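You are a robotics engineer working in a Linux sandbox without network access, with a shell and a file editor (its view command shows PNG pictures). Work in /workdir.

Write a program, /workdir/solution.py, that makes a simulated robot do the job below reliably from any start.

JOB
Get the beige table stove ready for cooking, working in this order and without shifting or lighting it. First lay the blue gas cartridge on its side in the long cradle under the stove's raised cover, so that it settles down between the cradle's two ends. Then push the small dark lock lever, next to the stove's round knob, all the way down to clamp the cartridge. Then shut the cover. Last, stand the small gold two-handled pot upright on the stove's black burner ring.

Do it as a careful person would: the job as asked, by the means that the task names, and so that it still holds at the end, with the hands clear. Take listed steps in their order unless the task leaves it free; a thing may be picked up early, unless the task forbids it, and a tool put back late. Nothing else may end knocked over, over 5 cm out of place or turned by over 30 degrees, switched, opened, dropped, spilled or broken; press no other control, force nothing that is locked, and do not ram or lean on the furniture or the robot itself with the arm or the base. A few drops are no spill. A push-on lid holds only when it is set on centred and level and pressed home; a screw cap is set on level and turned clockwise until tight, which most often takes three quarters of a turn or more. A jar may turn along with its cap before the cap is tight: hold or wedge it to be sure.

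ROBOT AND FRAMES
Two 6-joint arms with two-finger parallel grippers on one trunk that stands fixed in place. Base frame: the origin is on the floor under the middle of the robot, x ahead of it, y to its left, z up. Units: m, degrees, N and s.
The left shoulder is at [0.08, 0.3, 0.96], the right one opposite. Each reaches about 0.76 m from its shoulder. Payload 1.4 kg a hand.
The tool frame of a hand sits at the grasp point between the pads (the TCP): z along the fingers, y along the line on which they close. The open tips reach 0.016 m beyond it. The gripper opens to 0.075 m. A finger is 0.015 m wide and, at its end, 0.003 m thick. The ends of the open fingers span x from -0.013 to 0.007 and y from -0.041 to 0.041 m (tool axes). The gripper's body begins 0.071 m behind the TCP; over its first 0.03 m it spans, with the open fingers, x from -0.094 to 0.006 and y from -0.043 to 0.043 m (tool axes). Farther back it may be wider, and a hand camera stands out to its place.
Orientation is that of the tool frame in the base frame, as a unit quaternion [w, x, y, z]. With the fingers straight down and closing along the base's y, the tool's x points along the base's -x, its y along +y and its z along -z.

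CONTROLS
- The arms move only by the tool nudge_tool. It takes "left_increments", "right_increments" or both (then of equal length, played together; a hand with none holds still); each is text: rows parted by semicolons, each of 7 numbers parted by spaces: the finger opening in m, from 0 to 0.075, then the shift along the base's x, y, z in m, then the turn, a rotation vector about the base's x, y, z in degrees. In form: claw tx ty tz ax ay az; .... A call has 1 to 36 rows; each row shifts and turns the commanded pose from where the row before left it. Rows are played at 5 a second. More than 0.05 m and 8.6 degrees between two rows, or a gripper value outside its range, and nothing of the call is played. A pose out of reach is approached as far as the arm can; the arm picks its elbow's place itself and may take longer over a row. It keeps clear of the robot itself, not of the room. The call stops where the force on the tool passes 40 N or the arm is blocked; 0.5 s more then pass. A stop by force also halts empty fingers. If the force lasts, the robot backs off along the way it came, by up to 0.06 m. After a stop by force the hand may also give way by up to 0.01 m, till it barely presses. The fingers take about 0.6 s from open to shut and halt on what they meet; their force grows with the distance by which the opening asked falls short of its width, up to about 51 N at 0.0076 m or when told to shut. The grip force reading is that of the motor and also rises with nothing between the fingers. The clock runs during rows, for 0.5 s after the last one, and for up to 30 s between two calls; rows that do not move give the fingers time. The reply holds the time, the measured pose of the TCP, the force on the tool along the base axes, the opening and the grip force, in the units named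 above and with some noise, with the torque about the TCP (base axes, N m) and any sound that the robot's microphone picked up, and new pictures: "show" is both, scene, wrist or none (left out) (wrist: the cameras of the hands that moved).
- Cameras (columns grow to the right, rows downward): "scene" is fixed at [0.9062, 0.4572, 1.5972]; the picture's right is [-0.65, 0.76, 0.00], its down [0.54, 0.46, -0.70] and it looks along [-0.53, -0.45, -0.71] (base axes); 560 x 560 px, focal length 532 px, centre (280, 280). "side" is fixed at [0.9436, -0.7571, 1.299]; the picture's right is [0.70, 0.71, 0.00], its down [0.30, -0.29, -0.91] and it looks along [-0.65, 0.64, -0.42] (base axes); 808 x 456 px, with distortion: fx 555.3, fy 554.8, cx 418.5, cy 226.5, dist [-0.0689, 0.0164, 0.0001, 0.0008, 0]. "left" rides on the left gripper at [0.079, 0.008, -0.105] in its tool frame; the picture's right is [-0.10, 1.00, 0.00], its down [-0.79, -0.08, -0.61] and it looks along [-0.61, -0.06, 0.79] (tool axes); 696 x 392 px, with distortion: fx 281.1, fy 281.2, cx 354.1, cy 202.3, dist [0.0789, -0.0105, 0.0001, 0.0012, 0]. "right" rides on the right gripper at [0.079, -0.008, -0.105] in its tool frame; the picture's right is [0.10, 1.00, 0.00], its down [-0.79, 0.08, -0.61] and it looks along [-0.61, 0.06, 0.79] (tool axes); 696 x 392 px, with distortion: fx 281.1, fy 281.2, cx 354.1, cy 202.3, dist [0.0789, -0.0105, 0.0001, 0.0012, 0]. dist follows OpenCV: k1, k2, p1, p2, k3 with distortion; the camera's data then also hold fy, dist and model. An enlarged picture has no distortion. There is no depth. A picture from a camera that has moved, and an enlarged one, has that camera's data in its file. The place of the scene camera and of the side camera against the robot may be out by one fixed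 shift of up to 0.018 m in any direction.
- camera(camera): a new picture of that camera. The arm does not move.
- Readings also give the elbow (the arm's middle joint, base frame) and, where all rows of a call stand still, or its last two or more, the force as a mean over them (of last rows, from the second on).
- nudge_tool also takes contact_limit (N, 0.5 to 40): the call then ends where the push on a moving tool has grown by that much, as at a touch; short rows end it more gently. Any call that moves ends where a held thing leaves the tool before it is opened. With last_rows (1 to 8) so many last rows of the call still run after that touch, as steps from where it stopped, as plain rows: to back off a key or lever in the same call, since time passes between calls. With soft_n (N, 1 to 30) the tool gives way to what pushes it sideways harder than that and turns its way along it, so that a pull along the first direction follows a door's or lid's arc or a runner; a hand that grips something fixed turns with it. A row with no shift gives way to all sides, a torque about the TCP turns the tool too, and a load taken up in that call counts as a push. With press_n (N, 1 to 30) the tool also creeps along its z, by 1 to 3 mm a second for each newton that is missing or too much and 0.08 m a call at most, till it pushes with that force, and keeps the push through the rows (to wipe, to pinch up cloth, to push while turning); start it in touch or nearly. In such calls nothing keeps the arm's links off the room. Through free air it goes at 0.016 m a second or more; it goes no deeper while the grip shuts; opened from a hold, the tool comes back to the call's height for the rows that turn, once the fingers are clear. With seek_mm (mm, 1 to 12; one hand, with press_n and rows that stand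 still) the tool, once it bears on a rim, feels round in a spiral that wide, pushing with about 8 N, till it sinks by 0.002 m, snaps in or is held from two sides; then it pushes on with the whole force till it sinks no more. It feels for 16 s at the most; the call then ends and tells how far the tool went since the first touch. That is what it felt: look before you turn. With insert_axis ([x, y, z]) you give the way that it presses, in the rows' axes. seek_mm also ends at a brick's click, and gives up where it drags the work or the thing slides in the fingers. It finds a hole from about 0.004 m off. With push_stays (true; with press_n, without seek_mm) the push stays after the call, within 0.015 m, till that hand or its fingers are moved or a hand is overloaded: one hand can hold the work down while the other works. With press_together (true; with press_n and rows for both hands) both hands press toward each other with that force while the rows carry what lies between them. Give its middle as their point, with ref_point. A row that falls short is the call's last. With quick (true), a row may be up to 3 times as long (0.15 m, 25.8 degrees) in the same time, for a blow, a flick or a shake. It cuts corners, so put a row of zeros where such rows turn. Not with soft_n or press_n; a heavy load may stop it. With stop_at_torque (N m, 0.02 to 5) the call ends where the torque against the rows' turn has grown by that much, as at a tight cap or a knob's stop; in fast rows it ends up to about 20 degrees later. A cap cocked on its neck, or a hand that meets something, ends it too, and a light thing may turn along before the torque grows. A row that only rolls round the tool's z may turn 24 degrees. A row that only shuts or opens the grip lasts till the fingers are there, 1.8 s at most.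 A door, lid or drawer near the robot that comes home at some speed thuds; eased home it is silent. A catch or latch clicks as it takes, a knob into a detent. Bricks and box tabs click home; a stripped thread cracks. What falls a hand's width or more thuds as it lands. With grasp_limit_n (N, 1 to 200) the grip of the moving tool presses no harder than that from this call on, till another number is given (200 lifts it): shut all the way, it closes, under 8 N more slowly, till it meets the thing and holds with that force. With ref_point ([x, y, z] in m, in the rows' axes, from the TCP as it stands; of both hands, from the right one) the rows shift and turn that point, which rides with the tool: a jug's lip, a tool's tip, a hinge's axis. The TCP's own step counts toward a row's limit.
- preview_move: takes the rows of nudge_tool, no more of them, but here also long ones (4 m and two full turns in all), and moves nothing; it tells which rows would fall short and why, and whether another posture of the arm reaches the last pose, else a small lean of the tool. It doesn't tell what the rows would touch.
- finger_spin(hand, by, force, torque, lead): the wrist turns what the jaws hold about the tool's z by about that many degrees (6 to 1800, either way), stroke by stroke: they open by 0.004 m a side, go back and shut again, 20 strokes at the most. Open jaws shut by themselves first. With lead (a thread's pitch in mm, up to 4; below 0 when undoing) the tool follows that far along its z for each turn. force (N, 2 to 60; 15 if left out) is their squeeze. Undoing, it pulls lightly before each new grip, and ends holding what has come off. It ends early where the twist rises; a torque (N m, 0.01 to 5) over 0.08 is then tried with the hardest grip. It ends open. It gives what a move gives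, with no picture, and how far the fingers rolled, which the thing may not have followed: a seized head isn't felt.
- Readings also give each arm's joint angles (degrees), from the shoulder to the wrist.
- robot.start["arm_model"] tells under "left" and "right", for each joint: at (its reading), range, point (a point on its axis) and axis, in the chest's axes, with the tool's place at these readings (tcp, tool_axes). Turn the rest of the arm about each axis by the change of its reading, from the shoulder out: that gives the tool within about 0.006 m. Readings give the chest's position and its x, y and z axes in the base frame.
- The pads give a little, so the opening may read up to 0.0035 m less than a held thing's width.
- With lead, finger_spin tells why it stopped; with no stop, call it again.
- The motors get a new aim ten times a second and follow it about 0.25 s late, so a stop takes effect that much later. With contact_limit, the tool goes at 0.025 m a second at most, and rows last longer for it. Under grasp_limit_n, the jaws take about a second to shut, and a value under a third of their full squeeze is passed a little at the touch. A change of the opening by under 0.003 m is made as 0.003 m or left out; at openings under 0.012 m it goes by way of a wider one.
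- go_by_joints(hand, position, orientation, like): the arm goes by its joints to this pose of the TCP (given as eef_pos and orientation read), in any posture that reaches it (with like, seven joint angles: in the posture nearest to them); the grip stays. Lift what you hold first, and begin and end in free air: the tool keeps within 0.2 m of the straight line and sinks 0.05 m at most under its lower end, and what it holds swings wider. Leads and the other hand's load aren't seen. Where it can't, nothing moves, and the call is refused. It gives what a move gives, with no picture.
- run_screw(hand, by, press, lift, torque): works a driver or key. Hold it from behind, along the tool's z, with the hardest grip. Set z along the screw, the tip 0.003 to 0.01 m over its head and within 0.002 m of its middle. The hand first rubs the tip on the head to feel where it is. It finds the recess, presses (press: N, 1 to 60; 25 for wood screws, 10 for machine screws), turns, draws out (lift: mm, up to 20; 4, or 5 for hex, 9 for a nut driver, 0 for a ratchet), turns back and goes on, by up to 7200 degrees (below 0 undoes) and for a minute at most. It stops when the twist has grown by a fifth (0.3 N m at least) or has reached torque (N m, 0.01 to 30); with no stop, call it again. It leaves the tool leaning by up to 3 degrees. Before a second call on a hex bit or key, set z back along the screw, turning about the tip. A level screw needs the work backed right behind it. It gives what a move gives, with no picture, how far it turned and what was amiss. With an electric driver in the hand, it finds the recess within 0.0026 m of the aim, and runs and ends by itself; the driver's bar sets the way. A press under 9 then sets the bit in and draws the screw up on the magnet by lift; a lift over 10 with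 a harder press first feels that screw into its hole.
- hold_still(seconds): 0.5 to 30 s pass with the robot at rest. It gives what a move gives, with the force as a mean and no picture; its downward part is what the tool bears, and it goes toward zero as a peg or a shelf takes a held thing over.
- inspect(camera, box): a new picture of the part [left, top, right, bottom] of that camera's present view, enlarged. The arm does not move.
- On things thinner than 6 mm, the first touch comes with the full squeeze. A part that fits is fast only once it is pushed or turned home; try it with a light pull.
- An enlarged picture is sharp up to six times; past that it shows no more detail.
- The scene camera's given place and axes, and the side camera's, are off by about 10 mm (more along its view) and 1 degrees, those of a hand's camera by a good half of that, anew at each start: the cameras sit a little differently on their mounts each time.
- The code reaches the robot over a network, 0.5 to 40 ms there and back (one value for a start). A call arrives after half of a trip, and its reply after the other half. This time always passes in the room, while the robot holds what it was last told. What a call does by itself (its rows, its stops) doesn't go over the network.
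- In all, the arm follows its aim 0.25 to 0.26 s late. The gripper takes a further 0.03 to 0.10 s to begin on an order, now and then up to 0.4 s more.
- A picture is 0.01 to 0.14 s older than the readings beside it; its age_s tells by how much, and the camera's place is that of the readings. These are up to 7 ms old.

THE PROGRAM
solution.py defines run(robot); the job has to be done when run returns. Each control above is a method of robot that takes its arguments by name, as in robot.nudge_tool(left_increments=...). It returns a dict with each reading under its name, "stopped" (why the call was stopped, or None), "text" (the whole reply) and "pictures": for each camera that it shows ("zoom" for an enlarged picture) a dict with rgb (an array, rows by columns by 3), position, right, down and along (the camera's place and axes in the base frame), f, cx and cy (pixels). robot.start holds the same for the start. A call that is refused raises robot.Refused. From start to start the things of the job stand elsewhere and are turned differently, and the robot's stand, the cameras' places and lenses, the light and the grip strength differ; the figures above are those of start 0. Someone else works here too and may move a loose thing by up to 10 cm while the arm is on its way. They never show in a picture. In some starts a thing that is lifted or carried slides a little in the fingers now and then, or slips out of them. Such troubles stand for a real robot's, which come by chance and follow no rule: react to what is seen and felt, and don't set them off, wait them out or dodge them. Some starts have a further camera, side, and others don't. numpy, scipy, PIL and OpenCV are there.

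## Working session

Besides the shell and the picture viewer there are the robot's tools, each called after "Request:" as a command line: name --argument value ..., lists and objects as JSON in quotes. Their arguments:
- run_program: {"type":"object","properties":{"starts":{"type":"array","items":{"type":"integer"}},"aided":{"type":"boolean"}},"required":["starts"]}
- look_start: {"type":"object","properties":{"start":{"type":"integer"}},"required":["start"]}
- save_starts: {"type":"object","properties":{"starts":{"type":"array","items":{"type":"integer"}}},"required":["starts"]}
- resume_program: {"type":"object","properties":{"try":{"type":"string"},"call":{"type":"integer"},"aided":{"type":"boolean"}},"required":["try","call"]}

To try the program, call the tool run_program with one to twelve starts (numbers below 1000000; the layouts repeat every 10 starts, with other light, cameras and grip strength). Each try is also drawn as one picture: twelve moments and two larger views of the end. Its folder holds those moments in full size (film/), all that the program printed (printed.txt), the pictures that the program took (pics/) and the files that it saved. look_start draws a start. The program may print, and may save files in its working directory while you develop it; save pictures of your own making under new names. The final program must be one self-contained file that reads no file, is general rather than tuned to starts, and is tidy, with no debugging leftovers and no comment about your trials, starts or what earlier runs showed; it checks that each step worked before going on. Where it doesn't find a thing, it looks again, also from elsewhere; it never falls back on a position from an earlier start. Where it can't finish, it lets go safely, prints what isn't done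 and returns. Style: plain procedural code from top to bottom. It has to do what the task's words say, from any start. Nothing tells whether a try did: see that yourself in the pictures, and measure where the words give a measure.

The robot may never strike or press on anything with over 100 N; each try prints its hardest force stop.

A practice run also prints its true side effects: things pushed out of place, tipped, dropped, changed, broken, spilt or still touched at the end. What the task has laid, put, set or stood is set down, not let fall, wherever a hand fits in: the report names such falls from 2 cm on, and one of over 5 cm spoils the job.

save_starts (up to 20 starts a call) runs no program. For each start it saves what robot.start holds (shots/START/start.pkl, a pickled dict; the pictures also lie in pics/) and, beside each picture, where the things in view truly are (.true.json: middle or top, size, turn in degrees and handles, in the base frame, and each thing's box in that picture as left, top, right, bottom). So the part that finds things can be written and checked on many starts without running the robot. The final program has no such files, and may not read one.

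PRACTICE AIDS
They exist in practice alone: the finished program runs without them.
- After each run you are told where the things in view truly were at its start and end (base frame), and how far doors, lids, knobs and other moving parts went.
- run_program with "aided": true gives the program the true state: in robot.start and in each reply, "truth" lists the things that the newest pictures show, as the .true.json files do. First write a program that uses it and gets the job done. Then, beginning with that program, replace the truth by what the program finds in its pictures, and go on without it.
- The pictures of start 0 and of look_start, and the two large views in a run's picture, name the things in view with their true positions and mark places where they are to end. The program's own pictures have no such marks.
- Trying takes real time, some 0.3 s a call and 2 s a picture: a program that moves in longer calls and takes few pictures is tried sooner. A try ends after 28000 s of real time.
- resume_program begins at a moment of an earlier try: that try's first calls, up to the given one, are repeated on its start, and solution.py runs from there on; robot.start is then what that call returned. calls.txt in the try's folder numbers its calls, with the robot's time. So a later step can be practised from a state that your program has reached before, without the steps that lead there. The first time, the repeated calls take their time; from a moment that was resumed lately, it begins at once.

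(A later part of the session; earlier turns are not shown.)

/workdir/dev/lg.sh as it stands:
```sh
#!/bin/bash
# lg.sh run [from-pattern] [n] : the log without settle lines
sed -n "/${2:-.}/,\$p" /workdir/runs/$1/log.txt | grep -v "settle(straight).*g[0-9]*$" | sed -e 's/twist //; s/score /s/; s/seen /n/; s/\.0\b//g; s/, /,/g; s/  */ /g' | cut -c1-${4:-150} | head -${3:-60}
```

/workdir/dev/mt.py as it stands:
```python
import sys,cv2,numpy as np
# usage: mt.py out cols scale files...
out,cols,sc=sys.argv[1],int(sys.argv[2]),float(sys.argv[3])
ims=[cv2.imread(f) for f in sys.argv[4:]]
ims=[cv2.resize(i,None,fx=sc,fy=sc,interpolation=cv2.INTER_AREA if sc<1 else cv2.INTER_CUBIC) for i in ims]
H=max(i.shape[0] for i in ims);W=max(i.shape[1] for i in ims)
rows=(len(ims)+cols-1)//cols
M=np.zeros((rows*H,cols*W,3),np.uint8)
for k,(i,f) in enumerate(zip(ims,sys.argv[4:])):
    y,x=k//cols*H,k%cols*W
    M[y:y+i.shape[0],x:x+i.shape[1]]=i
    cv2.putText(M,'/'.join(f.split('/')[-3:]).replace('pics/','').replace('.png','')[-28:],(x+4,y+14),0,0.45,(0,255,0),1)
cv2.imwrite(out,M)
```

```bash
cd /workdir && cat src/g_can.py src/i_pot.py
```

```text
# ---------------------------------------------------------------- the cartridge

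def can_grasp(side, along, tilt, roll=0.0):
    """The tool's pose in the cartridge's frame; side is 1 with the camera toward the nozzle, -1 the other way."""
    return frame(turn([roll, 0, 0])) @ pointing((along, 0, 0.002), 90 + 90 * side, tilt)


def seat_pose(w, above=0.0):
    return w.stove @ yawed(180, SEAT + above * UP)


def between_walls(w, can):
    """Whether a cartridge at this pose lies along the cradle with some of it below the cradle's walls."""
    T = relative(w.stove, can)
    return abs(T[0, 3]) < 0.12 and abs(T[1, 3] - SEAT[1]) < 0.016 and abs(T[1, 0]) < 0.15 and T[2, 3] < 0.1


def plan_can_grasp(w, hand, can, for_cradle):
    """The plainest way with room enough to take a cartridge that lies at this pose, or None."""
    if for_cradle:
        ways = [way for way in product((1,), (0, 0.012, 0.024, -0.012), (20, 24, 15))
                if all(slack(hand, seat_pose(w, z) @ can_grasp(*way)) > 4 for z in (0, 0.08))]
    else:
        ways = product((1, -1), (0, 0.02, -0.02, 0.04, -0.04, -0.055), (10, 0, 24, 38))
    ways = sorted((way + (roll,) for way in ways for roll in (0, 10, -10, 20, -20, 27, -27)),
                  key=lambda way: abs(way[1]) / 0.012 + abs(way[3]) / 8)
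    best, most = None, 0.012 if for_cradle else 0.005
    for way in ways:
        room = room_to_take(w, hand, "cartridge", can, can_grasp(*way))
        if room > most:
            best, most = way, room
        if room > 0.015:
            break
    return best


def take_from_cradle(w, hand):
    """Lift a cartridge that has fallen into the cradle straight out of it; True if it points the right way."""
    can = w.things["cartridge"]
    side = 1 if can[:3, 0] @ w.stove[:3, 0] < 0 else -1
    higher = max(0.0, w.stove[2, 3] + LOWEST_IN_CRADLE - can[2, 3])
    take(w, hand, "cartridge", shifted(can_grasp(side, 0, 20), higher * UP), NARROW + 0.002)
    back_off(w, hand)
    check_grip(w, hand)
    return side == 1


def take_can(w, hand, way):
    """Grip the cartridge, lift it a little, and draw it out from under the raised cover."""
    take(w, hand, "cartridge", can_grasp(*way), OPEN)
    T = backed_off(tool_pose(w, hand), 0.02)
    near = apply(relative(w.stove, T @ hand.grip), skin(CAN, 0.03))
    near = near[(np.abs(near[:, 0]) < 0.16) & (near[:, 1] < HINGE[1]) & (near[:, 2] < 0.1)]
    out = shifted(T, -max(near[:, 1].max(initial=-1) + 0.27, 0) * w.stove[:3, 1])
    straight(w, hand, T, out, shifted(out, 0.025 * UP))
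    hand.grip = hand.grip @ frame(turn([way[3], 0, 0]))
    check_grip(w, hand)


def lower_can(w, hand, *heights):
    """Bring the held cartridge to these heights over its seat in turn; True if it follows, level."""
    for above in heights:
        T = holding_at(hand, seat_pose(w, above))
        T[2, 3] = max(T[2, 3], w.stove[2, 3] + LOWEST_IN_CRADLE)
        settle(w, hand, T, 0.0015)
    wanted = T @ hand.grip
    check_grip(w, hand)
    miss = relative(wanted, held_pose(w, hand))
    return np.linalg.norm(miss[:3, 3]) < 0.008 and miss[0, 0] > np.cos(np.radians(4))


def lay_in_cradle(w, hand):
    carry_over(w, hand, seat_pose(w, 0.08))
    check_grip(w, hand)
    for _ in range(3):
        if lower_can(w, hand, 0.07) and lower_can(w, hand, 0.055, 0.03) and lower_can(w, hand, 0.002):
            let_go(w, hand, NARROW)
            return
    raise Failed("the cartridge doesn't go down into the cradle")


def lies_in_cradle(w, view):
    """Whether the view fits a cartridge down in its seat better than one that is reversed or rides on an end."""
    seat, screens = seat_pose(w), placed(stove_shape(w), w.stove)
    guesses = [seat, seat @ yawed(180, (0, 0, 0))]
    guesses += [seat @ frame(turn([0, pitch, 0]), (-0.001 * pitch, 0, 0.0016 * abs(pitch))) for pitch in (-14, 9, 16)]
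    fits = [fit_can(view, T, spread((0.008, 0.005, 0.004), (0.1, 3, 2), T[:3, :3]), screens) for T in guesses]
    fit = max(fits, key=lambda fit: fit.score + 0.2 * fit.band)
    ends = apply(relative(seat, fit.pose), [(0.09, 0, 0), (-0.09, 0, 0)])
    return fit.score > 0.5 and ends[0, 0] > ends[1, 0] and ends[:, 2].max() < 0.012


def check_cradle(w, hand):
    hand.opening = OPEN
    for place, yaw in OVER_CRADLE:
        travel(w, hand, w.stove @ pointing(SEAT + place, yaw, 20))
        if lies_in_cradle(w, look(w, hand)):
            w.things["cartridge"] = seat_pose(w)
            return
    lose(w, "cartridge", seat_pose(w))
    raise Failed("the cartridge doesn't lie down in the cradle")


def roll_out(w, hand):
    """Roll a cartridge that lies too far under the cover away from the stove, with the fingertips on top of it."""
    can, points, solids = w.things["cartridge"], skin(hand_shape(0.0)), placed(stove_shape(w), w.stove)
    away = can[:3, 1] * np.sign(can[:3, 1] @ -w.stove[:3, 1])
    for inset, along, (yaw, tilt) in product((0.014, 0.005, -0.004), (-0.01, 0.02, -0.04, 0.05, -0.07),
                                             ((90, 10), (120, 30))):
        top = apply(can, (along, 0, np.sqrt(CAN_RADIUS ** 2 - inset ** 2) - 0.004)) - inset * away
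        T = touching(top, heading(away) + yaw, tilt, 50)
        path = [shifted(T, out * away + up * UP) for out, up in ((0.06, 0.06), (0.015, 0.016), (0, 0), (0.075, 0))]
        if all(slack(hand, U) > 4 and gap(solids, apply(U, points)) > 0.006 for U in path):
            break
    else:
        lose(w, "cartridge", can)
        raise Failed("the cartridge lies where it can't be taken")
    travel(w, hand, path[0])
    if follow(w, hand, "cartridge"):
        moved = w.things["cartridge"][:3, 3] - can[:3, 3]
        set_grip(w, hand, 0.0)
        for T in path[1:3]:
            settle(w, hand, shifted(T, moved), 0.003, 2)
        straight(w, hand, shifted(path[3], moved), shifted(path[3], 0.04 * UP), step=0.008)
    lose(w, "cartridge", can)


def load_cartridge(w):
    """Take the cartridge and lay it in. If it can't be taken in a way that suits the cradle, move it first."""
    hand = w.hands["right"]
    for _ in range(5):
        if w.things["cartridge"] is None:
            locate(w, hand, "cartridge")
        can = w.things["cartridge"]
        if between_walls(w, can):
            suits = take_from_cradle(w, hand)
        else:
            way = plan_can_grasp(w, hand, can, True)
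            suits = way is not None
            way = way or plan_can_grasp(w, hand, can, False)
            if way is None:
                roll_out(w, hand)
                continue
            take_can(w, hand, way)
        if suits:
            lay_in_cradle(w, hand)
            check_cradle(w, hand)
            return
        set_down(w, hand, plan_rest(w, hand, "cartridge", (np.linalg.inv(hand.grip), can_grasp(1, 0, 20))))
    raise Failed("the cartridge can't be taken in a way that suits the cradle")


# ---------------------------------------------------------------- the pot

def pot_grasp(angle, side, tilt):
    """The tool's pose in the pot's frame, pinching the rim at that angle from a handle."""
    return yawed(angle, (0, 0, 0)) @ pointing((POT_RADIUS, 0, POT_HEIGHT - 0.012), 90 * side, tilt)


def ring_pose(w, hand, grasp, pot):
    """How well the ring can be reached with this grasp, and the pot's pose on it that suits the grasp best."""
    options = []
    for swing in sorted(range(-135, 136, 15), key=abs):
        T = yawed(heading(pot[:3, 0]) + swing, apply(w.stove, RING))
        spare = min(slack(hand, shifted(T, z * UP) @ grasp) for z in (0, 0.05))
        options.append((min(spare, 18) - abs(swing) / 30 if spare > 4 else -np.inf, T))
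        if spare >= 18:
            break
    return max(options, key=lambda option: option[0])


def plan_pot(w, hand):
    """The best grasp on the pot's rim between its handles, and the pose on the ring that goes with it.
    Slanting grasps, as a tipped pot needs them, come second."""
    pot, options = w.things["pot"], []
    for offsets, tilts in (((0, -20, 20), (20, 10, 28)), ((0, -20, 20, -38, 38), (38, 50, 60))):
        for middle, offset, side, tilt in product((90, 270), offsets, (1, -1), tilts):
            grasp = pot_grasp(middle + offset, side, tilt)
            if room_to_take(w, hand, "pot", pot, grasp) > 0.012:
                merit, ring = ring_pose(w, hand, grasp, pot)
                merit += min(slack(hand, pot @ grasp), 25) / 3 - abs(offset) / 20 - abs(tilt - 20) / 10
                options += [(merit, grasp, ring)] if merit > -np.inf else []
        if options:
            return max(options, key=lambda option: option[0])[1:]
    lose(w, "pot", pot)
    raise Failed("the pot is where it can't be taken")


def check_ring(w, hand):
    """Look whether the pot stands level on the middle of the ring."""
    ring, bowl = apply(w.stove, RING), wire(BOWL, 0.003)
    for swing in (0, 25):
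        travel(w, hand, viewpoint(w, hand, ring, swing))
        view = look(w, hand)
        fit = align(view, bowl, frame(p=ring), spread((0.008, 0.008, 0.004), (3, 3, 0.1)))
        if (fit.score > 0.4 and golden(view, fit.pose) and np.linalg.norm(fit.pose[:3, 3] - ring) < 0.015
                and fit.pose[2, 2] > np.cos(np.radians(6))):
            return
    lose(w, "pot", frame(p=ring))
    raise Failed("the pot doesn't stand on the ring")


def place_pot(w):
    hand = w.hands["left"]
    if w.things["pot"] is None:
        locate(w, hand, "pot")
    grasp, ring = plan_pot(w, hand)
    take(w, hand, "pot", grasp, OPENING["pot"])
    straight(w, hand, shifted(tool_pose(w, hand), 0.035 * UP))
    check_grip(w, hand)
    set_down(w, hand, ring)
    check_ring(w, hand)
```

Request:
run_program --starts '[63,69,70,71,72,73,74,75]'

```text
start 63: the program ran to its end; ended at 365 s after 165 calls; force stops 0; side effects: none; picture: runs/032_start63/film.png
truly, at the start (base frame, m): gas cartridge middle [0.525, -0.275, 0.813], turned -48.0 degrees; cartridge bay top [0.533, -0.115, 0.796], turned -90.0 degrees; cartridge lock lever middle [0.375, -0.084, 0.834], slid to 0.0 (shut 0.0, open 0.028); cartridge cover middle [0.522, -0.203, 0.891], turned to 115.0 degrees (shut 0.0, open 115.0); small pot middle [0.489, 0.442, 0.818], turned 159.0 degrees; table stove ring top [0.522, 0.05, 0.895], turned -90.0 degrees; table stove knob middle [0.378, -0.13, 0.822], turned to 0.0 degrees (shut 0.0, open 150.0); table stove gas inlet middle [0.426, -0.115, 0.829], slid to -0.0 (shut 0.0, open 0.009); table stove middle [0.522, 0.002, 0.837], turned -90.0 degrees; cartridge clamp plate middle [0.644, -0.115, 0.825], slid to 0.0 (shut 0.0, open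 0.028); steel rice bowl middle [0.695, 0.435, 0.808], turned -90.0 degrees; lettuce leaf middle [0.74, -0.38, 0.79], turned -10.0 degrees; chilli pouch middle [0.73, -0.19, 0.79], turned 0.0 degrees; kelp pouch middle [0.73, -0.19, 0.783], turned 0.0 degrees; basket middle [0.74, -0.435, 0.8], turned -90.0 degrees; lettuce leaf middle [0.741, -0.485, 0.787], turned -10.0 degrees
truly, at the end (base frame, m): gas cartridge middle [0.52, -0.114, 0.829], turned -90.0 degrees; cartridge bay top [0.533, -0.115, 0.796], turned -90.0 degrees; cartridge lock lever middle [0.375, -0.084, 0.806], slid to 0.0277 (shut 0.0, open 0.028); cartridge cover middle [0.522, -0.122, 0.87], turned to -0.0 degrees (shut 0.0, open 115.0); small pot middle [0.516, 0.051, 0.933], turned -171.0 degrees; table stove ring top [0.522, 0.05, 0.895], turned -90.0 degrees; table stove knob middle [0.379, -0.13, 0.822], turned to 0.0 degrees (shut 0.0, open 150.0); table stove gas inlet middle [0.422, -0.115, 0.829], slid to 0.0037 (shut 0.0, open 0.009); floor fan vanes middle [0.112, -0.736, 0.99], turned to 0.0 degrees (shut 0.0, open 180.0)
truly, parts that move: cartridge lock lever slides from 0 (shut) to 28 (open) mm: 0 at the start, 0 to 28 on the way, 27.7 at the end; cartridge cover turns from 0 (shut) to 115 (open) degrees: 115 at the start, -0 to 115 on the way, -0 at the end; table stove knob turns from 0 (shut) to 150 (open) degrees: 0 at the start, 0 to 0 on the way, 0 at the end; table stove gas inlet slides from 0 (shut) to 9 (open) mm: -0 at the start, -0 to 3.9 on the way, 3.7 at the end; cartridge clamp plate slides from 0 (shut) to 28 (open) mm: 0 at the start, 0 to 28 on the way, 27.7 at the end; floor fan vanes turns from 0 (shut) to 180 (open) degrees: 0 at the start, 0 to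 0 on the way, 0 at the end; rice cooker cook key slides from 0 (shut) to 2 (open) mm: -0 at the start, -0 to -0 on the way, -0 at the end; rice cooker lid turns from 0 (shut) to 100 (open) degrees: -0 at the start, -0 to -0 on the way, -0 at the end
The stove is ready for cooking.

start 69: the program ran to its end; ended at 309 s after 139 calls; force stops 0; side effects: none; picture: runs/032_start69/film.png
truly, at the start (base frame, m): gas cartridge middle [0.434, -0.301, 0.813], turned -136.0 degrees; cartridge bay top [0.483, -0.115, 0.796], turned -90.0 degrees; cartridge lock lever middle [0.325, -0.084, 0.834], slid to 0.0 (shut 0.0, open 0.028); cartridge cover middle [0.472, -0.203, 0.891], turned to 115.0 degrees (shut 0.0, open 115.0); small pot middle [0.415, 0.331, 0.818], turned -147.0 degrees; table stove ring top [0.472, 0.05, 0.895], turned -90.0 degrees; table stove knob middle [0.328, -0.13, 0.822], turned to 0.0 degrees (shut 0.0, open 150.0); table stove gas inlet middle [0.376, -0.115, 0.829], slid to -0.0 (shut 0.0, open 0.009); cartridge clamp plate middle [0.594, -0.115, 0.825], slid to 0.0 (shut 0.0, open 0.028); table stove middle [0.472, 0.002, 0.837], turned -90.0 degrees; steel rice bowl middle [0.645, 0.435, 0.808], turned -90.0 degrees; lettuce leaf middle [0.69, -0.38, 0.79], turned -10.0 degrees; chilli pouch middle [0.68, -0.19, 0.79], turned 0.0 degrees; kelp pouch middle [0.68, -0.19, 0.783], turned 0.0 degrees; basket middle [0.69, -0.435, 0.8], turned -90.0 degrees; lettuce leaf middle [0.691, -0.485, 0.787], turned -10.0 degrees
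truly, at the end (base frame, m): gas cartridge middle [0.471, -0.121, 0.829], turned 90.0 degrees; cartridge bay top [0.483, -0.115, 0.796], turned -90.0 degrees; cartridge lock lever middle [0.325, -0.084, 0.806], slid to 0.0277 (shut 0.0, open 0.028); cartridge cover middle [0.472, -0.122, 0.87], turned to -0.0 degrees (shut 0.0, open 115.0); small pot middle [0.471, 0.052, 0.933], turned -164.0 degrees; table stove ring top [0.472, 0.05, 0.895], turned -90.0 degrees; table stove knob middle [0.329, -0.13, 0.822], turned to 0.0 degrees (shut 0.0, open 150.0); table stove gas inlet middle [0.372, -0.115, 0.829], slid to 0.0037 (shut 0.0, open 0.009); table stove middle [0.472, 0.002, 0.837], turned -90.0 degrees; cartridge clamp plate middle [0.566, -0.115, 0.825], slid to 0.0277 (shut 0.0, open 0.028); steel rice bowl middle [0.645, 0.435, 0.808], turned -90.0 degrees
truly, parts that move: cartridge lock lever slides from 0 (shut) to 28 (open) mm: 0 at the start, 0 to 28 on the way, 27.7 at the end; cartridge cover turns from 0 (shut) to 115 (open) degrees: 115 at the start, -0 to 115 on the way, -0 at the end; table stove knob turns from 0 (shut) to 150 (open) degrees: 0 at the start, 0 to 0 on the way, 0 at the end; table stove gas inlet slides from 0 (shut) to 9 (open) mm: -0 at the start, -0 to 3.9 on the way, 3.7 at the end; cartridge clamp plate slides from 0 (shut) to 28 (open) mm: 0 at the start, 0 to 28 on the way, 27.7 at the end; floor fan vanes turns from 0 (shut) to 180 (open) degrees: 0 at the start, 0 to 0 on the way, 0 at the end; rice cooker cook key slides from 0 (shut) to 2 (open) mm: -0 at the start, -0 to -0 on the way, -0 at the end
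Trouble: the cartridge has moved.
The stove is ready for cooking.

start 70: the program ran to its end; ended at 359 s after 165 calls; force stops 0; side effects: none; picture: runs/032_start70/film.png
truly, at the start (base frame, m): gas cartridge middle [0.541, -0.336, 0.813], turned 86.0 degrees; cartridge bay top [0.533, -0.115, 0.796], turned -90.0 degrees; cartridge lock lever middle [0.375, -0.084, 0.834], slid to 0.0 (shut 0.0, open 0.028); cartridge cover middle [0.522, -0.203, 0.891], turned to 115.0 degrees (shut 0.0, open 115.0); small pot middle [0.465, 0.363, 0.818], turned -13.0 degrees; table stove ring top [0.522, 0.05, 0.895], turned -90.0 degrees; floor fan vanes middle [0.112, -0.736, 0.99], turned to 0.0 degrees (shut 0.0, open 180.0); table stove middle [0.522, 0.002, 0.837], turned -90.0 degrees; steel rice bowl middle [0.695, 0.435, 0.808], turned -90.0 degrees; rice measure middle [0.69, 0.57, 0.815], turned -90.0 degrees; table stove gas inlet middle [0.426, -0.115, 0.829], slid to -0.0 (shut 0.0, open 0.009); table stove knob middle [0.378, -0.13, 0.822], turned to 0.0 degrees (shut 0.0, open 150.0)
truly, at the end (base frame, m): gas cartridge middle [0.52, -0.113, 0.829], turned -90.0 degrees; cartridge lock lever middle [0.375, -0.084, 0.806], slid to 0.0277 (shut 0.0, open 0.028); cartridge cover middle [0.522, -0.122, 0.87], turned to -0.0 degrees (shut 0.0, open 115.0); small pot middle [0.517, 0.051, 0.933], turned 20.0 degrees; table stove ring top [0.522, 0.05, 0.895], turned -90.0 degrees; table stove knob middle [0.378, -0.13, 0.822], turned to 0.0 degrees (shut 0.0, open 150.0); table stove gas inlet middle [0.422, -0.115, 0.829], slid to 0.0037 (shut 0.0, open 0.009); floor fan vanes middle [0.112, -0.736, 0.99], turned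 to 0.0 degrees (shut 0.0, open 180.0)
truly, parts that move: cartridge lock lever slides from 0 (shut) to 28 (open) mm: 0 at the start, 0 to 28 on the way, 27.7 at the end; cartridge cover turns from 0 (shut) to 115 (open) degrees: 115 at the start, -0 to 115 on the way, -0 at the end; floor fan vanes turns from 0 (shut) to 180 (open) degrees: 0 at the start, 0 to 0 on the way, 0 at the end; table stove gas inlet slides from 0 (shut) to 9 (open) mm: -0 at the start, -0 to 3.9 on the way, 3.7 at the end; table stove knob turns from 0 (shut) to 150 (open) degrees: 0 at the start, 0 to 0 on the way, 0 at the end; cartridge clamp plate slides from 0 (shut) to 28 (open) mm: 0 at the start, 0 to 28 on the way, 27.7 at the end; rice cooker cook key slides from 0 (shut) to 2 (open) mm: -0 at the start, -0 to -0 on the way, -0 at the end
The stove is ready for cooking.

start 71: the program ran to its end; ended at 292 s after 127 calls; force stops 0; side effects: none; picture: runs/032_start71/film.png
truly, at the start (base frame, m): gas cartridge middle [0.452, -0.247, 0.813], turned -101.0 degrees; cartridge bay top [0.433, -0.065, 0.796], turned -90.0 degrees; cartridge lock lever middle [0.275, -0.034, 0.834], slid to 0.0 (shut 0.0, open 0.028); cartridge cover middle [0.422, -0.153, 0.891], turned to 115.0 degrees (shut 0.0, open 115.0); small pot middle [0.396, 0.389, 0.818], turned -15.0 degrees; table stove ring top [0.422, 0.1, 0.895], turned -90.0 degrees; table stove middle [0.422, 0.052, 0.837], turned -90.0 degrees; table stove gas inlet middle [0.326, -0.065, 0.829], slid to -0.0 (shut 0.0, open 0.009); lettuce leaf middle [0.64, -0.33, 0.79], turned -10.0 degrees; table stove knob middle [0.278, -0.08, 0.822], turned to 0.0 degrees (shut 0.0, open 150.0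); basket middle [0.64, -0.385, 0.8], turned -90.0 degrees; steel rice bowl middle [0.595, 0.485, 0.808], turned -90.0 degrees; cartridge clamp plate middle [0.544, -0.065, 0.825], slid to 0.0 (shut 0.0, open 0.028); lettuce leaf middle [0.641, -0.435, 0.787], turned -10.0 degrees; chilli pouch middle [0.63, -0.14, 0.79], turned 0.0 degrees; kelp pouch middle [0.63, -0.14, 0.783], turned 0.0 degrees
truly, at the end (base frame, m): gas cartridge middle [0.421, -0.061, 0.829], turned -90.0 degrees; cartridge lock lever middle [0.275, -0.034, 0.806], slid to 0.0277 (shut 0.0, open 0.028); cartridge cover middle [0.422, -0.072, 0.87], turned to -0.0 degrees (shut 0.0, open 115.0); small pot middle [0.419, 0.103, 0.933], turned -12.0 degrees; table stove ring top [0.422, 0.1, 0.895], turned -90.0 degrees; table stove knob middle [0.279, -0.08, 0.822], turned to 0.0 degrees (shut 0.0, open 150.0); table stove gas inlet middle [0.322, -0.065, 0.829], slid to 0.0037 (shut 0.0, open 0.009); table stove middle [0.422, 0.052, 0.837], turned -90.0 degrees; floor fan vanes middle [0.012, -0.686, 0.99], turned to 0.0 degrees (shut 0.0, open 180.0); cartridge clamp plate middle [0.516, -0.065, 0.825], slid to 0.0277 (shut 0.0, open 0.028)
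truly, parts that move: cartridge lock lever slides from 0 (shut) to 28 (open) mm: 0 at the start, 0 to 28 on the way, 27.7 at the end; cartridge cover turns from 0 (shut) to 115 (open) degrees: 115 at the start, -0 to 115 on the way, -0 at the end; table stove gas inlet slides from 0 (shut) to 9 (open) mm: -0 at the start, -0 to 3.9 on the way, 3.7 at the end; table stove knob turns from 0 (shut) to 150 (open) degrees: 0 at the start, 0 to 0 on the way, 0 at the end; cartridge clamp plate slides from 0 (shut) to 28 (open) mm: 0 at the start, 0 to 28 on the way, 27.7 at the end; floor fan vanes turns from 0 (shut) to 180 (open) degrees: 0 at the start, 0 to 0 on the way, 0 at the end; rice cooker cook key slides from 0 (shut) to 2 (open) mm: -0 at the start, -0 to -0 on the way, -0 at the end; rice cooker lid turns from 0 (shut) to 100 (open) degrees: -0 at the start, -0 to -0 on the way, -0 at the end
The stove is ready for cooking.

start 72: the program ran to its end; ended at 384 s after 179 calls; force stops 0; side effects: none; picture: runs/032_start72/film.png
truly, at the start (base frame, m): gas cartridge middle [0.5, -0.33, 0.813], turned 125.0 degrees; cartridge bay top [0.483, -0.115, 0.796], turned -90.0 degrees; cartridge lock lever middle [0.325, -0.084, 0.834], slid to 0.0 (shut 0.0, open 0.028); cartridge cover middle [0.472, -0.203, 0.891], turned to 115.0 degrees (shut 0.0, open 115.0); small pot middle [0.449, 0.32, 0.818], turned -116.0 degrees; table stove ring top [0.472, 0.05, 0.895], turned -90.0 degrees; table stove middle [0.472, 0.002, 0.837], turned -90.0 degrees; steel rice bowl middle [0.645, 0.435, 0.808], turned -90.0 degrees; floor fan vanes middle [0.062, -0.736, 0.99], turned to 0.0 degrees (shut 0.0, open 180.0); rice measure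 middle [0.64, 0.57, 0.815], turned -90.0 degrees; rice cooker cook key middle [0.747, 0.48, 0.842], slid to -0.0 (shut 0.0, open 0.002); egg middle [0.696, -0.634, 0.803], turned -4.0 degrees; lettuce leaf middle [0.691, -0.485, 0.787], turned -10.0 degrees; table stove gas inlet middle [0.376, -0.115, 0.829], slid to -0.0 (shut 0.0, open 0.009); egg middle [0.696, -0.684, 0.803], turned -4.0 degrees; egg tray middle [0.69, -0.69, 0.791], turned -90.0 degrees
truly, at the end (base frame, m): gas cartridge middle [0.47, -0.114, 0.829], turned -90.0 degrees; cartridge bay top [0.483, -0.115, 0.796], turned -90.0 degrees; cartridge lock lever middle [0.325, -0.084, 0.806], slid to 0.0277 (shut 0.0, open 0.028); cartridge cover middle [0.472, -0.122, 0.87], turned to -0.0 degrees (shut 0.0, open 115.0); small pot middle [0.467, 0.05, 0.933], turned -150.0 degrees; table stove ring top [0.472, 0.05, 0.895], turned -90.0 degrees; table stove knob middle [0.329, -0.13, 0.822], turned to 0.0 degrees (shut 0.0, open 150.0); table stove gas inlet middle [0.372, -0.115, 0.829], slid to 0.0037 (shut 0.0, open 0.009); table stove middle [0.472, 0.002, 0.837], turned -90.0 degrees; cartridge clamp plate middle [0.566, -0.115, 0.825], slid to 0.0277 (shut 0.0, open 0.028); floor fan vanes middle [0.062, -0.736, 0.99], turned to 0.0 degrees (shut 0.0, open 180.0)
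truly, parts that move: cartridge lock lever slides from 0 (shut) to 28 (open) mm: 0 at the start, 0 to 28 on the way, 27.7 at the end; cartridge cover turns from 0 (shut) to 115 (open) degrees: 115 at the start, -0 to 115 on the way, -0 at the end; floor fan vanes turns from 0 (shut) to 180 (open) degrees: 0 at the start, 0 to 0 on the way, 0 at the end; rice cooker cook key slides from 0 (shut) to 2 (open) mm: -0 at the start, -0 to -0 on the way, -0 at the end; table stove gas inlet slides from 0 (shut) to 9 (open) mm: -0 at the start, -0 to 3.9 on the way, 3.7 at the end; table stove knob turns from 0 (shut) to 150 (open) degrees: 0 at the start, 0 to 0 on the way, 0 at the end; cartridge clamp plate slides from 0 (shut) to 28 (open) mm: 0 at the start, 0 to 28 on the way, 27.7 at the end
Trouble: the cartridge slipped out of the fingers.
The stove is ready for cooking.

start 73: the program ran to its end; ended at 372 s after 168 calls; force stops 0; side effects: none; picture: runs/032_start73/film.png
truly, at the start (base frame, m): gas cartridge middle [0.525, -0.275, 0.813], turned -48.0 degrees; cartridge bay top [0.533, -0.115, 0.796], turned -90.0 degrees; cartridge lock lever middle [0.375, -0.084, 0.834], slid to 0.0 (shut 0.0, open 0.028); cartridge cover middle [0.522, -0.203, 0.891], turned to 115.0 degrees (shut 0.0, open 115.0); small pot middle [0.489, 0.442, 0.818], turned 159.0 degrees; table stove ring top [0.522, 0.05, 0.895], turned -90.0 degrees; table stove knob middle [0.378, -0.13, 0.822], turned to 0.0 degrees (shut 0.0, open 150.0); table stove gas inlet middle [0.426, -0.115, 0.829], slid to -0.0 (shut 0.0, open 0.009); table stove middle [0.522, 0.002, 0.837], turned -90.0 degrees; cartridge clamp plate middle [0.644, -0.115, 0.825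], slid to 0.0 (shut 0.0, open 0.028); steel rice bowl middle [0.695, 0.435, 0.808], turned -90.0 degrees; lettuce leaf middle [0.74, -0.38, 0.79], turned -10.0 degrees; chilli pouch middle [0.73, -0.19, 0.79], turned 0.0 degrees; kelp pouch middle [0.73, -0.19, 0.783], turned 0.0 degrees; basket middle [0.74, -0.435, 0.8], turned -90.0 degrees; lettuce leaf middle [0.741, -0.485, 0.787], turned -10.0 degrees
truly, at the end (base frame, m): gas cartridge middle [0.52, -0.115, 0.829], turned -90.0 degrees; cartridge bay top [0.533, -0.115, 0.796], turned -90.0 degrees; cartridge lock lever middle [0.375, -0.084, 0.806], slid to 0.0277 (shut 0.0, open 0.028); cartridge cover middle [0.522, -0.122, 0.87], turned to -0.0 degrees (shut 0.0, open 115.0); small pot middle [0.519, 0.051, 0.933], turned 113.0 degrees; table stove ring top [0.522, 0.05, 0.895], turned -90.0 degrees; table stove knob middle [0.379, -0.13, 0.822], turned to 0.0 degrees (shut 0.0, open 150.0); table stove gas inlet middle [0.422, -0.115, 0.829], slid to 0.0037 (shut 0.0, open 0.009); table stove middle [0.522, 0.002, 0.837], turned -90.0 degrees
truly, parts that move: cartridge lock lever slides from 0 (shut) to 28 (open) mm: 0 at the start, 0 to 28 on the way, 27.7 at the end; cartridge cover turns from 0 (shut) to 115 (open) degrees: 115 at the start, -0 to 115 on the way, -0 at the end; table stove knob turns from 0 (shut) to 150 (open) degrees: 0 at the start, 0 to 0 on the way, 0 at the end; table stove gas inlet slides from 0 (shut) to 9 (open) mm: -0 at the start, -0 to 3.9 on the way, 3.7 at the end; cartridge clamp plate slides from 0 (shut) to 28 (open) mm: 0 at the start, 0 to 28 on the way, 27.7 at the end; rice cooker cook key slides from 0 (shut) to 2 (open) mm: -0 at the start, -0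 to -0 on the way, -0 at the end; floor fan vanes turns from 0 (shut) to 180 (open) degrees: 0 at the start, 0 to 0 on the way, 0 at the end
The stove is ready for cooking.

start 74: the program ran to its end; ended at 393 s after 170 calls; force stops 0; side effects: none; picture: runs/032_start74/film.png
truly, at the start (base frame, m): gas cartridge middle [0.559, -0.223, 0.813], turned 49.0 degrees; cartridge bay top [0.533, -0.065, 0.796], turned -90.0 degrees; cartridge lock lever middle [0.375, -0.034, 0.834], slid to 0.0 (shut 0.0, open 0.028); cartridge cover middle [0.522, -0.153, 0.891], turned to 115.0 degrees (shut 0.0, open 115.0); small pot middle [0.516, 0.417, 0.818], turned -3.0 degrees; table stove ring top [0.522, 0.1, 0.895], turned -90.0 degrees; table stove knob middle [0.378, -0.08, 0.822], turned to 0.0 degrees (shut 0.0, open 150.0); table stove gas inlet middle [0.426, -0.065, 0.829], slid to -0.0 (shut 0.0, open 0.009); table stove middle [0.522, 0.052, 0.837], turned -90.0 degrees; cartridge clamp plate middle [0.644, -0.065, 0.825], slid to 0.0 (shut 0.0, open 0.028); lettuce leaf middle [0.74, -0.33, 0.79], turned -10.0 degrees; steel rice bowl middle [0.695, 0.485, 0.808], turned -90.0 degrees; basket middle [0.74, -0.385, 0.8], turned -90.0 degrees; chilli pouch middle [0.73, -0.14, 0.79], turned 0.0 degrees; kelp pouch middle [0.73, -0.14, 0.783], turned 0.0 degrees; rice measure middle [0.69, 0.62, 0.815], turned -90.0 degrees
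truly, at the end (base frame, m): gas cartridge middle [0.52, -0.065, 0.829], turned -90.0 degrees; cartridge lock lever middle [0.375, -0.034, 0.806], slid to 0.0277 (shut 0.0, open 0.028); cartridge cover middle [0.522, -0.072, 0.87], turned to -0.0 degrees (shut 0.0, open 115.0); small pot middle [0.517, 0.102, 0.933], turned 15.0 degrees; table stove ring top [0.522, 0.1, 0.895], turned -90.0 degrees; table stove knob middle [0.378, -0.08, 0.822], turned to 0.0 degrees (shut 0.0, open 150.0); table stove gas inlet middle [0.422, -0.065, 0.829], slid to 0.0037 (shut 0.0, open 0.009); table stove middle [0.522, 0.053, 0.837], turned -90.0 degrees
truly, parts that move: cartridge lock lever slides from 0 (shut) to 28 (open) mm: 0 at the start, 0 to 28 on the way, 27.7 at the end; cartridge cover turns from 0 (shut) to 115 (open) degrees: 115 at the start, -0 to 115 on the way, -0 at the end; table stove knob turns from 0 (shut) to 150 (open) degrees: 0 at the start, 0 to 0 on the way, 0 at the end; table stove gas inlet slides from 0 (shut) to 9 (open) mm: -0 at the start, -0 to 3.9 on the way, 3.7 at the end; cartridge clamp plate slides from 0 (shut) to 28 (open) mm: 0 at the start, 0 to 28 on the way, 27.7 at the end; spinner basket turns from 0 (shut) to 360 (open) degrees: 0 at the start, 0 to 0 on the way, 0 at the end; rice cooker cook key slides from 0 (shut) to 2 (open) mm: -0 at the start, -0 to -0 on the way, -0 at the end; rice cooker lid turns from 0 (shut) to 100 (open) degrees: -0 at the start, -0 to -0 on the way, -0 at the end
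Trouble: the pot has moved.
The stove is ready for cooking.

start 75: the program ran to its end; ended at 356 s after 156 calls; force stops 0; side effects: none; picture: runs/032_start75/film.png
truly, at the start (base frame, m): gas cartridge middle [0.503, -0.29, 0.813], turned -130.0 degrees; cartridge bay top [0.533, -0.115, 0.796], turned -90.0 degrees; cartridge lock lever middle [0.375, -0.084, 0.834], slid to 0.0 (shut 0.0, open 0.028); cartridge cover middle [0.522, -0.203, 0.891], turned to 115.0 degrees (shut 0.0, open 115.0); small pot middle [0.459, 0.349, 0.818], turned 163.0 degrees; table stove ring top [0.522, 0.05, 0.895], turned -90.0 degrees; floor fan vanes middle [0.112, -0.736, 0.99], turned to 0.0 degrees (shut 0.0, open 180.0); table stove middle [0.522, 0.002, 0.837], turned -90.0 degrees; steel rice bowl middle [0.695, 0.435, 0.808], turned -90.0 degrees; rice measure middle [0.69, 0.57, 0.815], turned -90.0 degrees; table stove gas inlet middle [0.426, -0.115, 0.829], slid to -0.0 (shut 0.0, open 0.009); table stove knob middle [0.378, -0.13, 0.822], turned to 0.0 degrees (shut 0.0, open 150.0)
truly, at the end (base frame, m): gas cartridge middle [0.521, -0.118, 0.829], turned -90.0 degrees; cartridge bay top [0.533, -0.115, 0.796], turned -90.0 degrees; cartridge lock lever middle [0.375, -0.084, 0.806], slid to 0.0277 (shut 0.0, open 0.028); cartridge cover middle [0.522, -0.122, 0.87], turned to -0.0 degrees (shut 0.0, open 115.0); small pot middle [0.518, 0.05, 0.933], turned -168.0 degrees; table stove ring top [0.522, 0.05, 0.895], turned -90.0 degrees; table stove knob middle [0.379, -0.13, 0.822], turned to 0.0 degrees (shut 0.0, open 150.0); table stove gas inlet middle [0.422, -0.115, 0.829], slid to 0.0037 (shut 0.0, open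 0.009); floor fan vanes middle [0.112, -0.736, 0.99], turned to 0.0 degrees (shut 0.0, open 180.0)
truly, parts that move: cartridge lock lever slides from 0 (shut) to 28 (open) mm: 0 at the start, 0 to 28 on the way, 27.7 at the end; cartridge cover turns from 0 (shut) to 115 (open) degrees: 115 at the start, -0 to 115 on the way, -0 at the end; floor fan vanes turns from 0 (shut) to 180 (open) degrees: 0 at the start, 0 to 0 on the way, 0 at the end; table stove gas inlet slides from 0 (shut) to 9 (open) mm: -0 at the start, -0 to 3.9 on the way, 3.7 at the end; table stove knob turns from 0 (shut) to 150 (open) degrees: 0 at the start, 0 to 0 on the way, 0 at the end; cartridge clamp plate slides from 0 (shut) to 28 (open) mm: 0 at the start, 0 to 28 on the way, 27.7 at the end; rice cooker cook key slides from 0 (shut) to 2 (open) mm: -0 at the start, -0 to -0 on the way, -0 at the end
The stove is ready for cooking.
```

```bash
cd /workdir && dev/lg.sh 032_start69 . 70 170; ls runs/032_start69/ | head -80 | tr '\n' ' '
```

```text
 t1.8 l back_off(straight) n6 d[0,0.2,40] -> [396.2,300.7,920.8] h-179.9 p0.8 F[0.1,0.2,-1.3] w0.0750 g0
 t3 l back_off(straight) n3 d[1.6,0.1,40.3] -> [398,300.8,960.9] h-179.9 p0.1 F[0.1,-0.3,-2.2] w0.0750 g0
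 t4.7 r back_off(straight) n6 d[0,-0.2,40] -> [395.2,-300,919.9] h-179.8 p0.8 F[-1.2,-0.7,-3.6] w0.0750 g0
 t5.9 r back_off(straight) n3 d[2.2,-0.7,40.8] -> [397.8,-299.8,960.8] h-179.8 p-0.3 F[-4.8,-1,-3.1] w0.0750 g0
 = stove [0.4505 0.0034 0.7783] -1
 t19.6 l park(travel) n5 d[-106.8,61.4,17.3] -> [-161.6,355,203.7] h-164.5 p-0.8 F[6.6,1.1,2.4] w0.0750 g0
 t21 l calibrate(set_grip) n3 d[0,0,0] -> [-162.1,354.9,203.6] h-164.4 p-0.6 F[2,-0.3,0.2] w0.0399 g0
 #1 calibrate s0.69 n113 odd 0.9 [-5.3,-2,3.3] [-0,0,0] -> 
 t23.9 l calibrate(set_grip) n3 d[0,0,0] -> [-162.1,355,203.8] h-164.4 p-0.9 F[1.3,0.1,0.3] w0.0750 g0
 #2 calibrate s0.71 n113 odd 0.9 [-5.1,-2,3.4] [-0,0,-0] -> 
 = calibrate True
 t27 l park(travel) n4 d[-27.9,-24.9,56.2] -> [-191.4,333.9,261.6] h-168.3 p-19.7 F[2.4,2.1,4.1] w0.0750 g0
 t28.8 r park(travel) n5 d[-106.8,-62.1,16.1] -> [-149.8,-367.8,205.2] h166 p-0.8 F[-1.1,1.3,0.1] w0.0750 g0
 t30.2 r calibrate(set_grip) n3 d[0,0,0] -> [-151,-367.6,204.7] h166.1 p-0.7 F[3.3,-0.4,1.2] w0.0399 g0
 #3 calibrate s0.75 n115 odd 1.2 [2.2,2.6,5.1] [-0,-0,0.1] -> 
 t33.1 r calibrate(set_grip) n3 d[0,0,0] -> [-151.3,-367.6,204.4] h166.1 p-0.6 F[2.7,-0.1,0.9] w0.0750 g0
 #4 calibrate s0.74 n115 odd 1.1 [2.7,2.7,4.3] [-0,-0,0.1] -> 
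 = calibrate True
 t36.1 r park(travel) n4 d[-25.7,25.1,55.5] -> [-177.4,-345,261] h170.5 p-19.8 F[2,-0.3,3.4] w0.0750 g0
 t37.1 r park(travel) n1 d[-0.2,2,-0.8] -> [-177.8,-342.5,260.7] h171.1 p-20.1 F[3.1,-2.2,3.2] w0.0750 g0
 #5 room_view s0.73 n1412 odd 0.7 [2.4,6,-0.1] [-0.4,0.2,-0] -> 
 #6 search s0.73 merit 1.20 sure 1 n226 [-35.9,-303.8,34.1] h133.5 p0.2
 t45.2 r inspect_table(travel) n1 d[5.7,8,9.3] -> [-173.2,-334.4,267.1] h173.9 p-15.9 F[-2.9,0.1,-4.4] w0.0750 g0
 #7 look s0.65 n835 odd 2.6 [26.6,2,-2] [0.2,1.8,3.1] -> 
 #8 search s0.66 merit 1.13 sure 1 n238 [-38.2,-306.5,34.4] h133.8 p0.5
 = between_walls False
 = plan_can_grasp [ 1.0e+00 -1.2e-02 1.5e+01 -2.0e+01]
 t59.5 r take(travel) n8 d[151.1,3.7,-169.8] -> [-44.2,-331.4,106.4] h128.7 p-14.9 F[1.2,-0.3,3] w0.0750 g0
 #9 look s0.60 n140 odd 1.2 [0.3,-5.4,1.2] [0.8,0,-0] -> 
 #10 follow s0.28 n148 odd 2.7 [9.6,-5.4,2.7] [1.4,1.3,-2.4] -> [-27.2,-311.6,35.7] h131.4 p1.9
 band -1
 = follow False
 PRINT Trouble: the cartridge has moved.
 t63.2 l park(travel) n1 d[2.4,-3.8,-0.6] -> [-189.3,328.9,261.3] h-169.4 p-20.5 F[2.3,1.9,2.8] w0.0750 g0
 t64.8 r back_off(straight) n5 d[-9.2,-9,37.8] -> [-56.4,-334.2,132.7] h128.6 p-14.3 F[-0.2,0.5,-2.7] w0.0750 g0
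 t65.9 r back_off(straight) n3 d[-5.7,-9,43] -> [-61.9,-342.1,175.7] h128.8 p-15.7 F[-2.7,1.7,-3.3] w0.0750 g0
 t68 r park(travel) n6 d[-113.8,-0.2,85.8] -> [-176.4,-346.8,264.1] h170.5 p-20.1 F[0.9,-1.5,1.7] w0.0750 g0
 t68.9 r inspect_table(travel) n1 d[4.6,12.3,6.3] -> [-173.8,-334.7,272.2] h174.3 p-16.4 F[-3.4,-0.7,-3.3] w0.0750 g0
 #11 look s0.65 n851 odd 0.5 [1.9,1.1,-2.1] [0,0.2,0.2] -> 
 #12 search s0.73 merit 1.20 sure 1 n230 [3.5,-366.8,35.4] h120.6 p0.3
 = between_walls False
 = plan_can_grasp [ 1.0e+00 -1.2e-02 1.5e+01 0.0e+00]
 t79.9 r take(travel) n9 d[184.3,-43.5,-169.6] -> [10.7,-372.7,108.2] h121.1 p-14.6 F[-8.4,1.7,-1.6] w0.0750 g0
 #13 look s0.00 n0 odd 0 [0,0,0] [0,0,0] -> 
 #14 follow s0.73 n140 odd 1.2 [-0.1,1,4.7] [0.1,0,-0.2] -> [5.6,-366.1,37.7] h120.4 p0.1
 band 1
 = follow True
 #15 look s0.00 n0 odd 0 [0,0,0] [0,0,0] -> 
 #16 follow s0.76 n142 odd 0.3 [0.4,0.6,-0.4] [-0.3,-0.2,0.1] -> [6,-365.4,37.3] h120.4 p-0.4
 band 1
 = follow True
 #17 look s0.00 n0 odd 0 [0,0,0] [0,0,0] -> 
 #18 follow s0.65 n124 odd 0.3 [0.5,-0.7,0.1] [-0.3,-0.2,-0.2] -> [6.5,-366.1,37.4] h120.3 p-0.3
 band 1
 = follow True
 t91.9 r take(set_grip) n3 d[0,0,0] -> [12.8,-376.4,38.8] h120.2 p-14.9 F[3.3,-0.7,3.3] w0.0653 g52
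 = take True
 t93.4 r take_can(straight) n5 d[0.3,-0.1,45] -> [1.5,-374.2,62.3] h120.9 p-12.9 F[-0.1,-0.3,-5.5] w0.0653 g52
 #19 look s0.00 n0 odd 0 [0,0,0] [0,0,0] -> 
 #20 check_grip s0.66 n109 odd 0.2 [-0.3,0.3,-0.1] [-0.3,-0,0.2] -> [-4.9,-363.5,61.1] h120.4 p1.7
 t97.5 r carry_over(travel) n8 d[12.6,33.2,1.8] -> [15.1,-343.4,67.3] h178.6 p-13.8 F[5.3,-1.7,-3.8] w0.0653 g52
 #21 look s0.64 n91 odd 0.5 [-1.5,0.1,4.3] [0,-0.1,0.3] -> 
 #22 check_grip s0.67 n104 odd 0.5 [-1.3,-0.2,0.1] [-0.2,0.1,-0.2] -> [2.7,-343.5,61.8] h178.8 p1
 t109.9 r carry_over(travel) n25 d[13.7,224.7,67.2] -> [29.7,-116,140.7] h-179.1 p-16 F[-0.1,0,-0.6] w0.0653 g52
 #23 look s0.62 n229 odd 0.5 [-1.5,0.6,-0.2] [-0.4,0.2,-0.3] -> 
 #24 check_grip s0.65 n108 odd 0.3 [1.1,0.1,-0] [-0.1,0,0.1] -> [18.6,-117.3,139.1] h-178.8 p-1.4
 #25 look s0.58 n243 odd 0.7 [-0.2,-0.1,0.8] [0.2,0.1,0.1] -> 
 #26 check_grip s0.66 n109 odd 0.1 [0,0,-0.2] [-0.1,0.1,0] -> [12.2,-117.8,118] h179.8 p0.4
 #27 look s0.53 n232 odd 0.7 [0.5,-0.4,-0.3] [-0.1,0,-0.3] -> 
 #28 check_grip s0.63 n108 odd 0.1 [0.1,-0.1,0] [-0.1,-0.1,-0.1] -> [14.6,-116.3,83.7] h-179.8 p-0.4
calls.txt d001_calibrate.jpg d002_calibrate.jpg d003_calibrate.jpg d004_calibrate.jpg d005_room_view.jpg d006_search.jpg d007_look.jpg d008_search.jpg d009_look.jpg d010_follow.jpg d011_look.jpg d012_search.jpg d013_look.jpg d014_follow.jpg d015_look.jpg d016_follow.jpg d017_look.jpg d018_follow.jpg d019_look.jpg d020_check_grip.jpg d021_look.jpg d022_check_grip.jpg d023_look.jpg d024_check_grip.jpg d025_look.jpg d026_check_grip.jpg d027_look.jpg d028_check_grip.jpg d029_look.jpg d030_check_grip.jpg d031_look.jpg d032_lies_in_cradle.jpg d033_lies_in_cradle.jpg d034_lies_in_cradle.jpg d035_lies_in_cradle.jpg d036_lies_in_cradle.jpg d037_look.jpg d038_look.jpg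 d039_look.jpg d040_lever.jpg d041_look.jpg d042_cover.jpg d043_look.jpg d044_look.jpg d045_look.jpg d046_cover.jpg d047_room_view.jpg d048_search.jpg d049_look.jpg d050_search.jpg d051_look.jpg d052_follow.jpg d053_look.jpg d054_follow.jpg d055_look.jpg d056_follow.jpg d057_look.jpg d058_check_grip.jpg d059_look.jpg d060_check_grip.jpg d061_look.jpg d062_check_grip.jpg d063_look.jpg d064_check_grip.jpg d065_look.jpg d066_check_ring.jpg film film.png log.txt pics printed.txt s006.pkl s008.pkl s012.pkl s048.pkl s050.pkl solution.py 
```

```bash
cd /workdir && rm -f v.png && d=runs/032_start69 && python3 dev/mt.py v.png 2 0.9 $d/d008_search.jpg $d/d012_search.jpg $d/d031_look.jpg $d/d041_look.jpg
```

```text
(no output)
```

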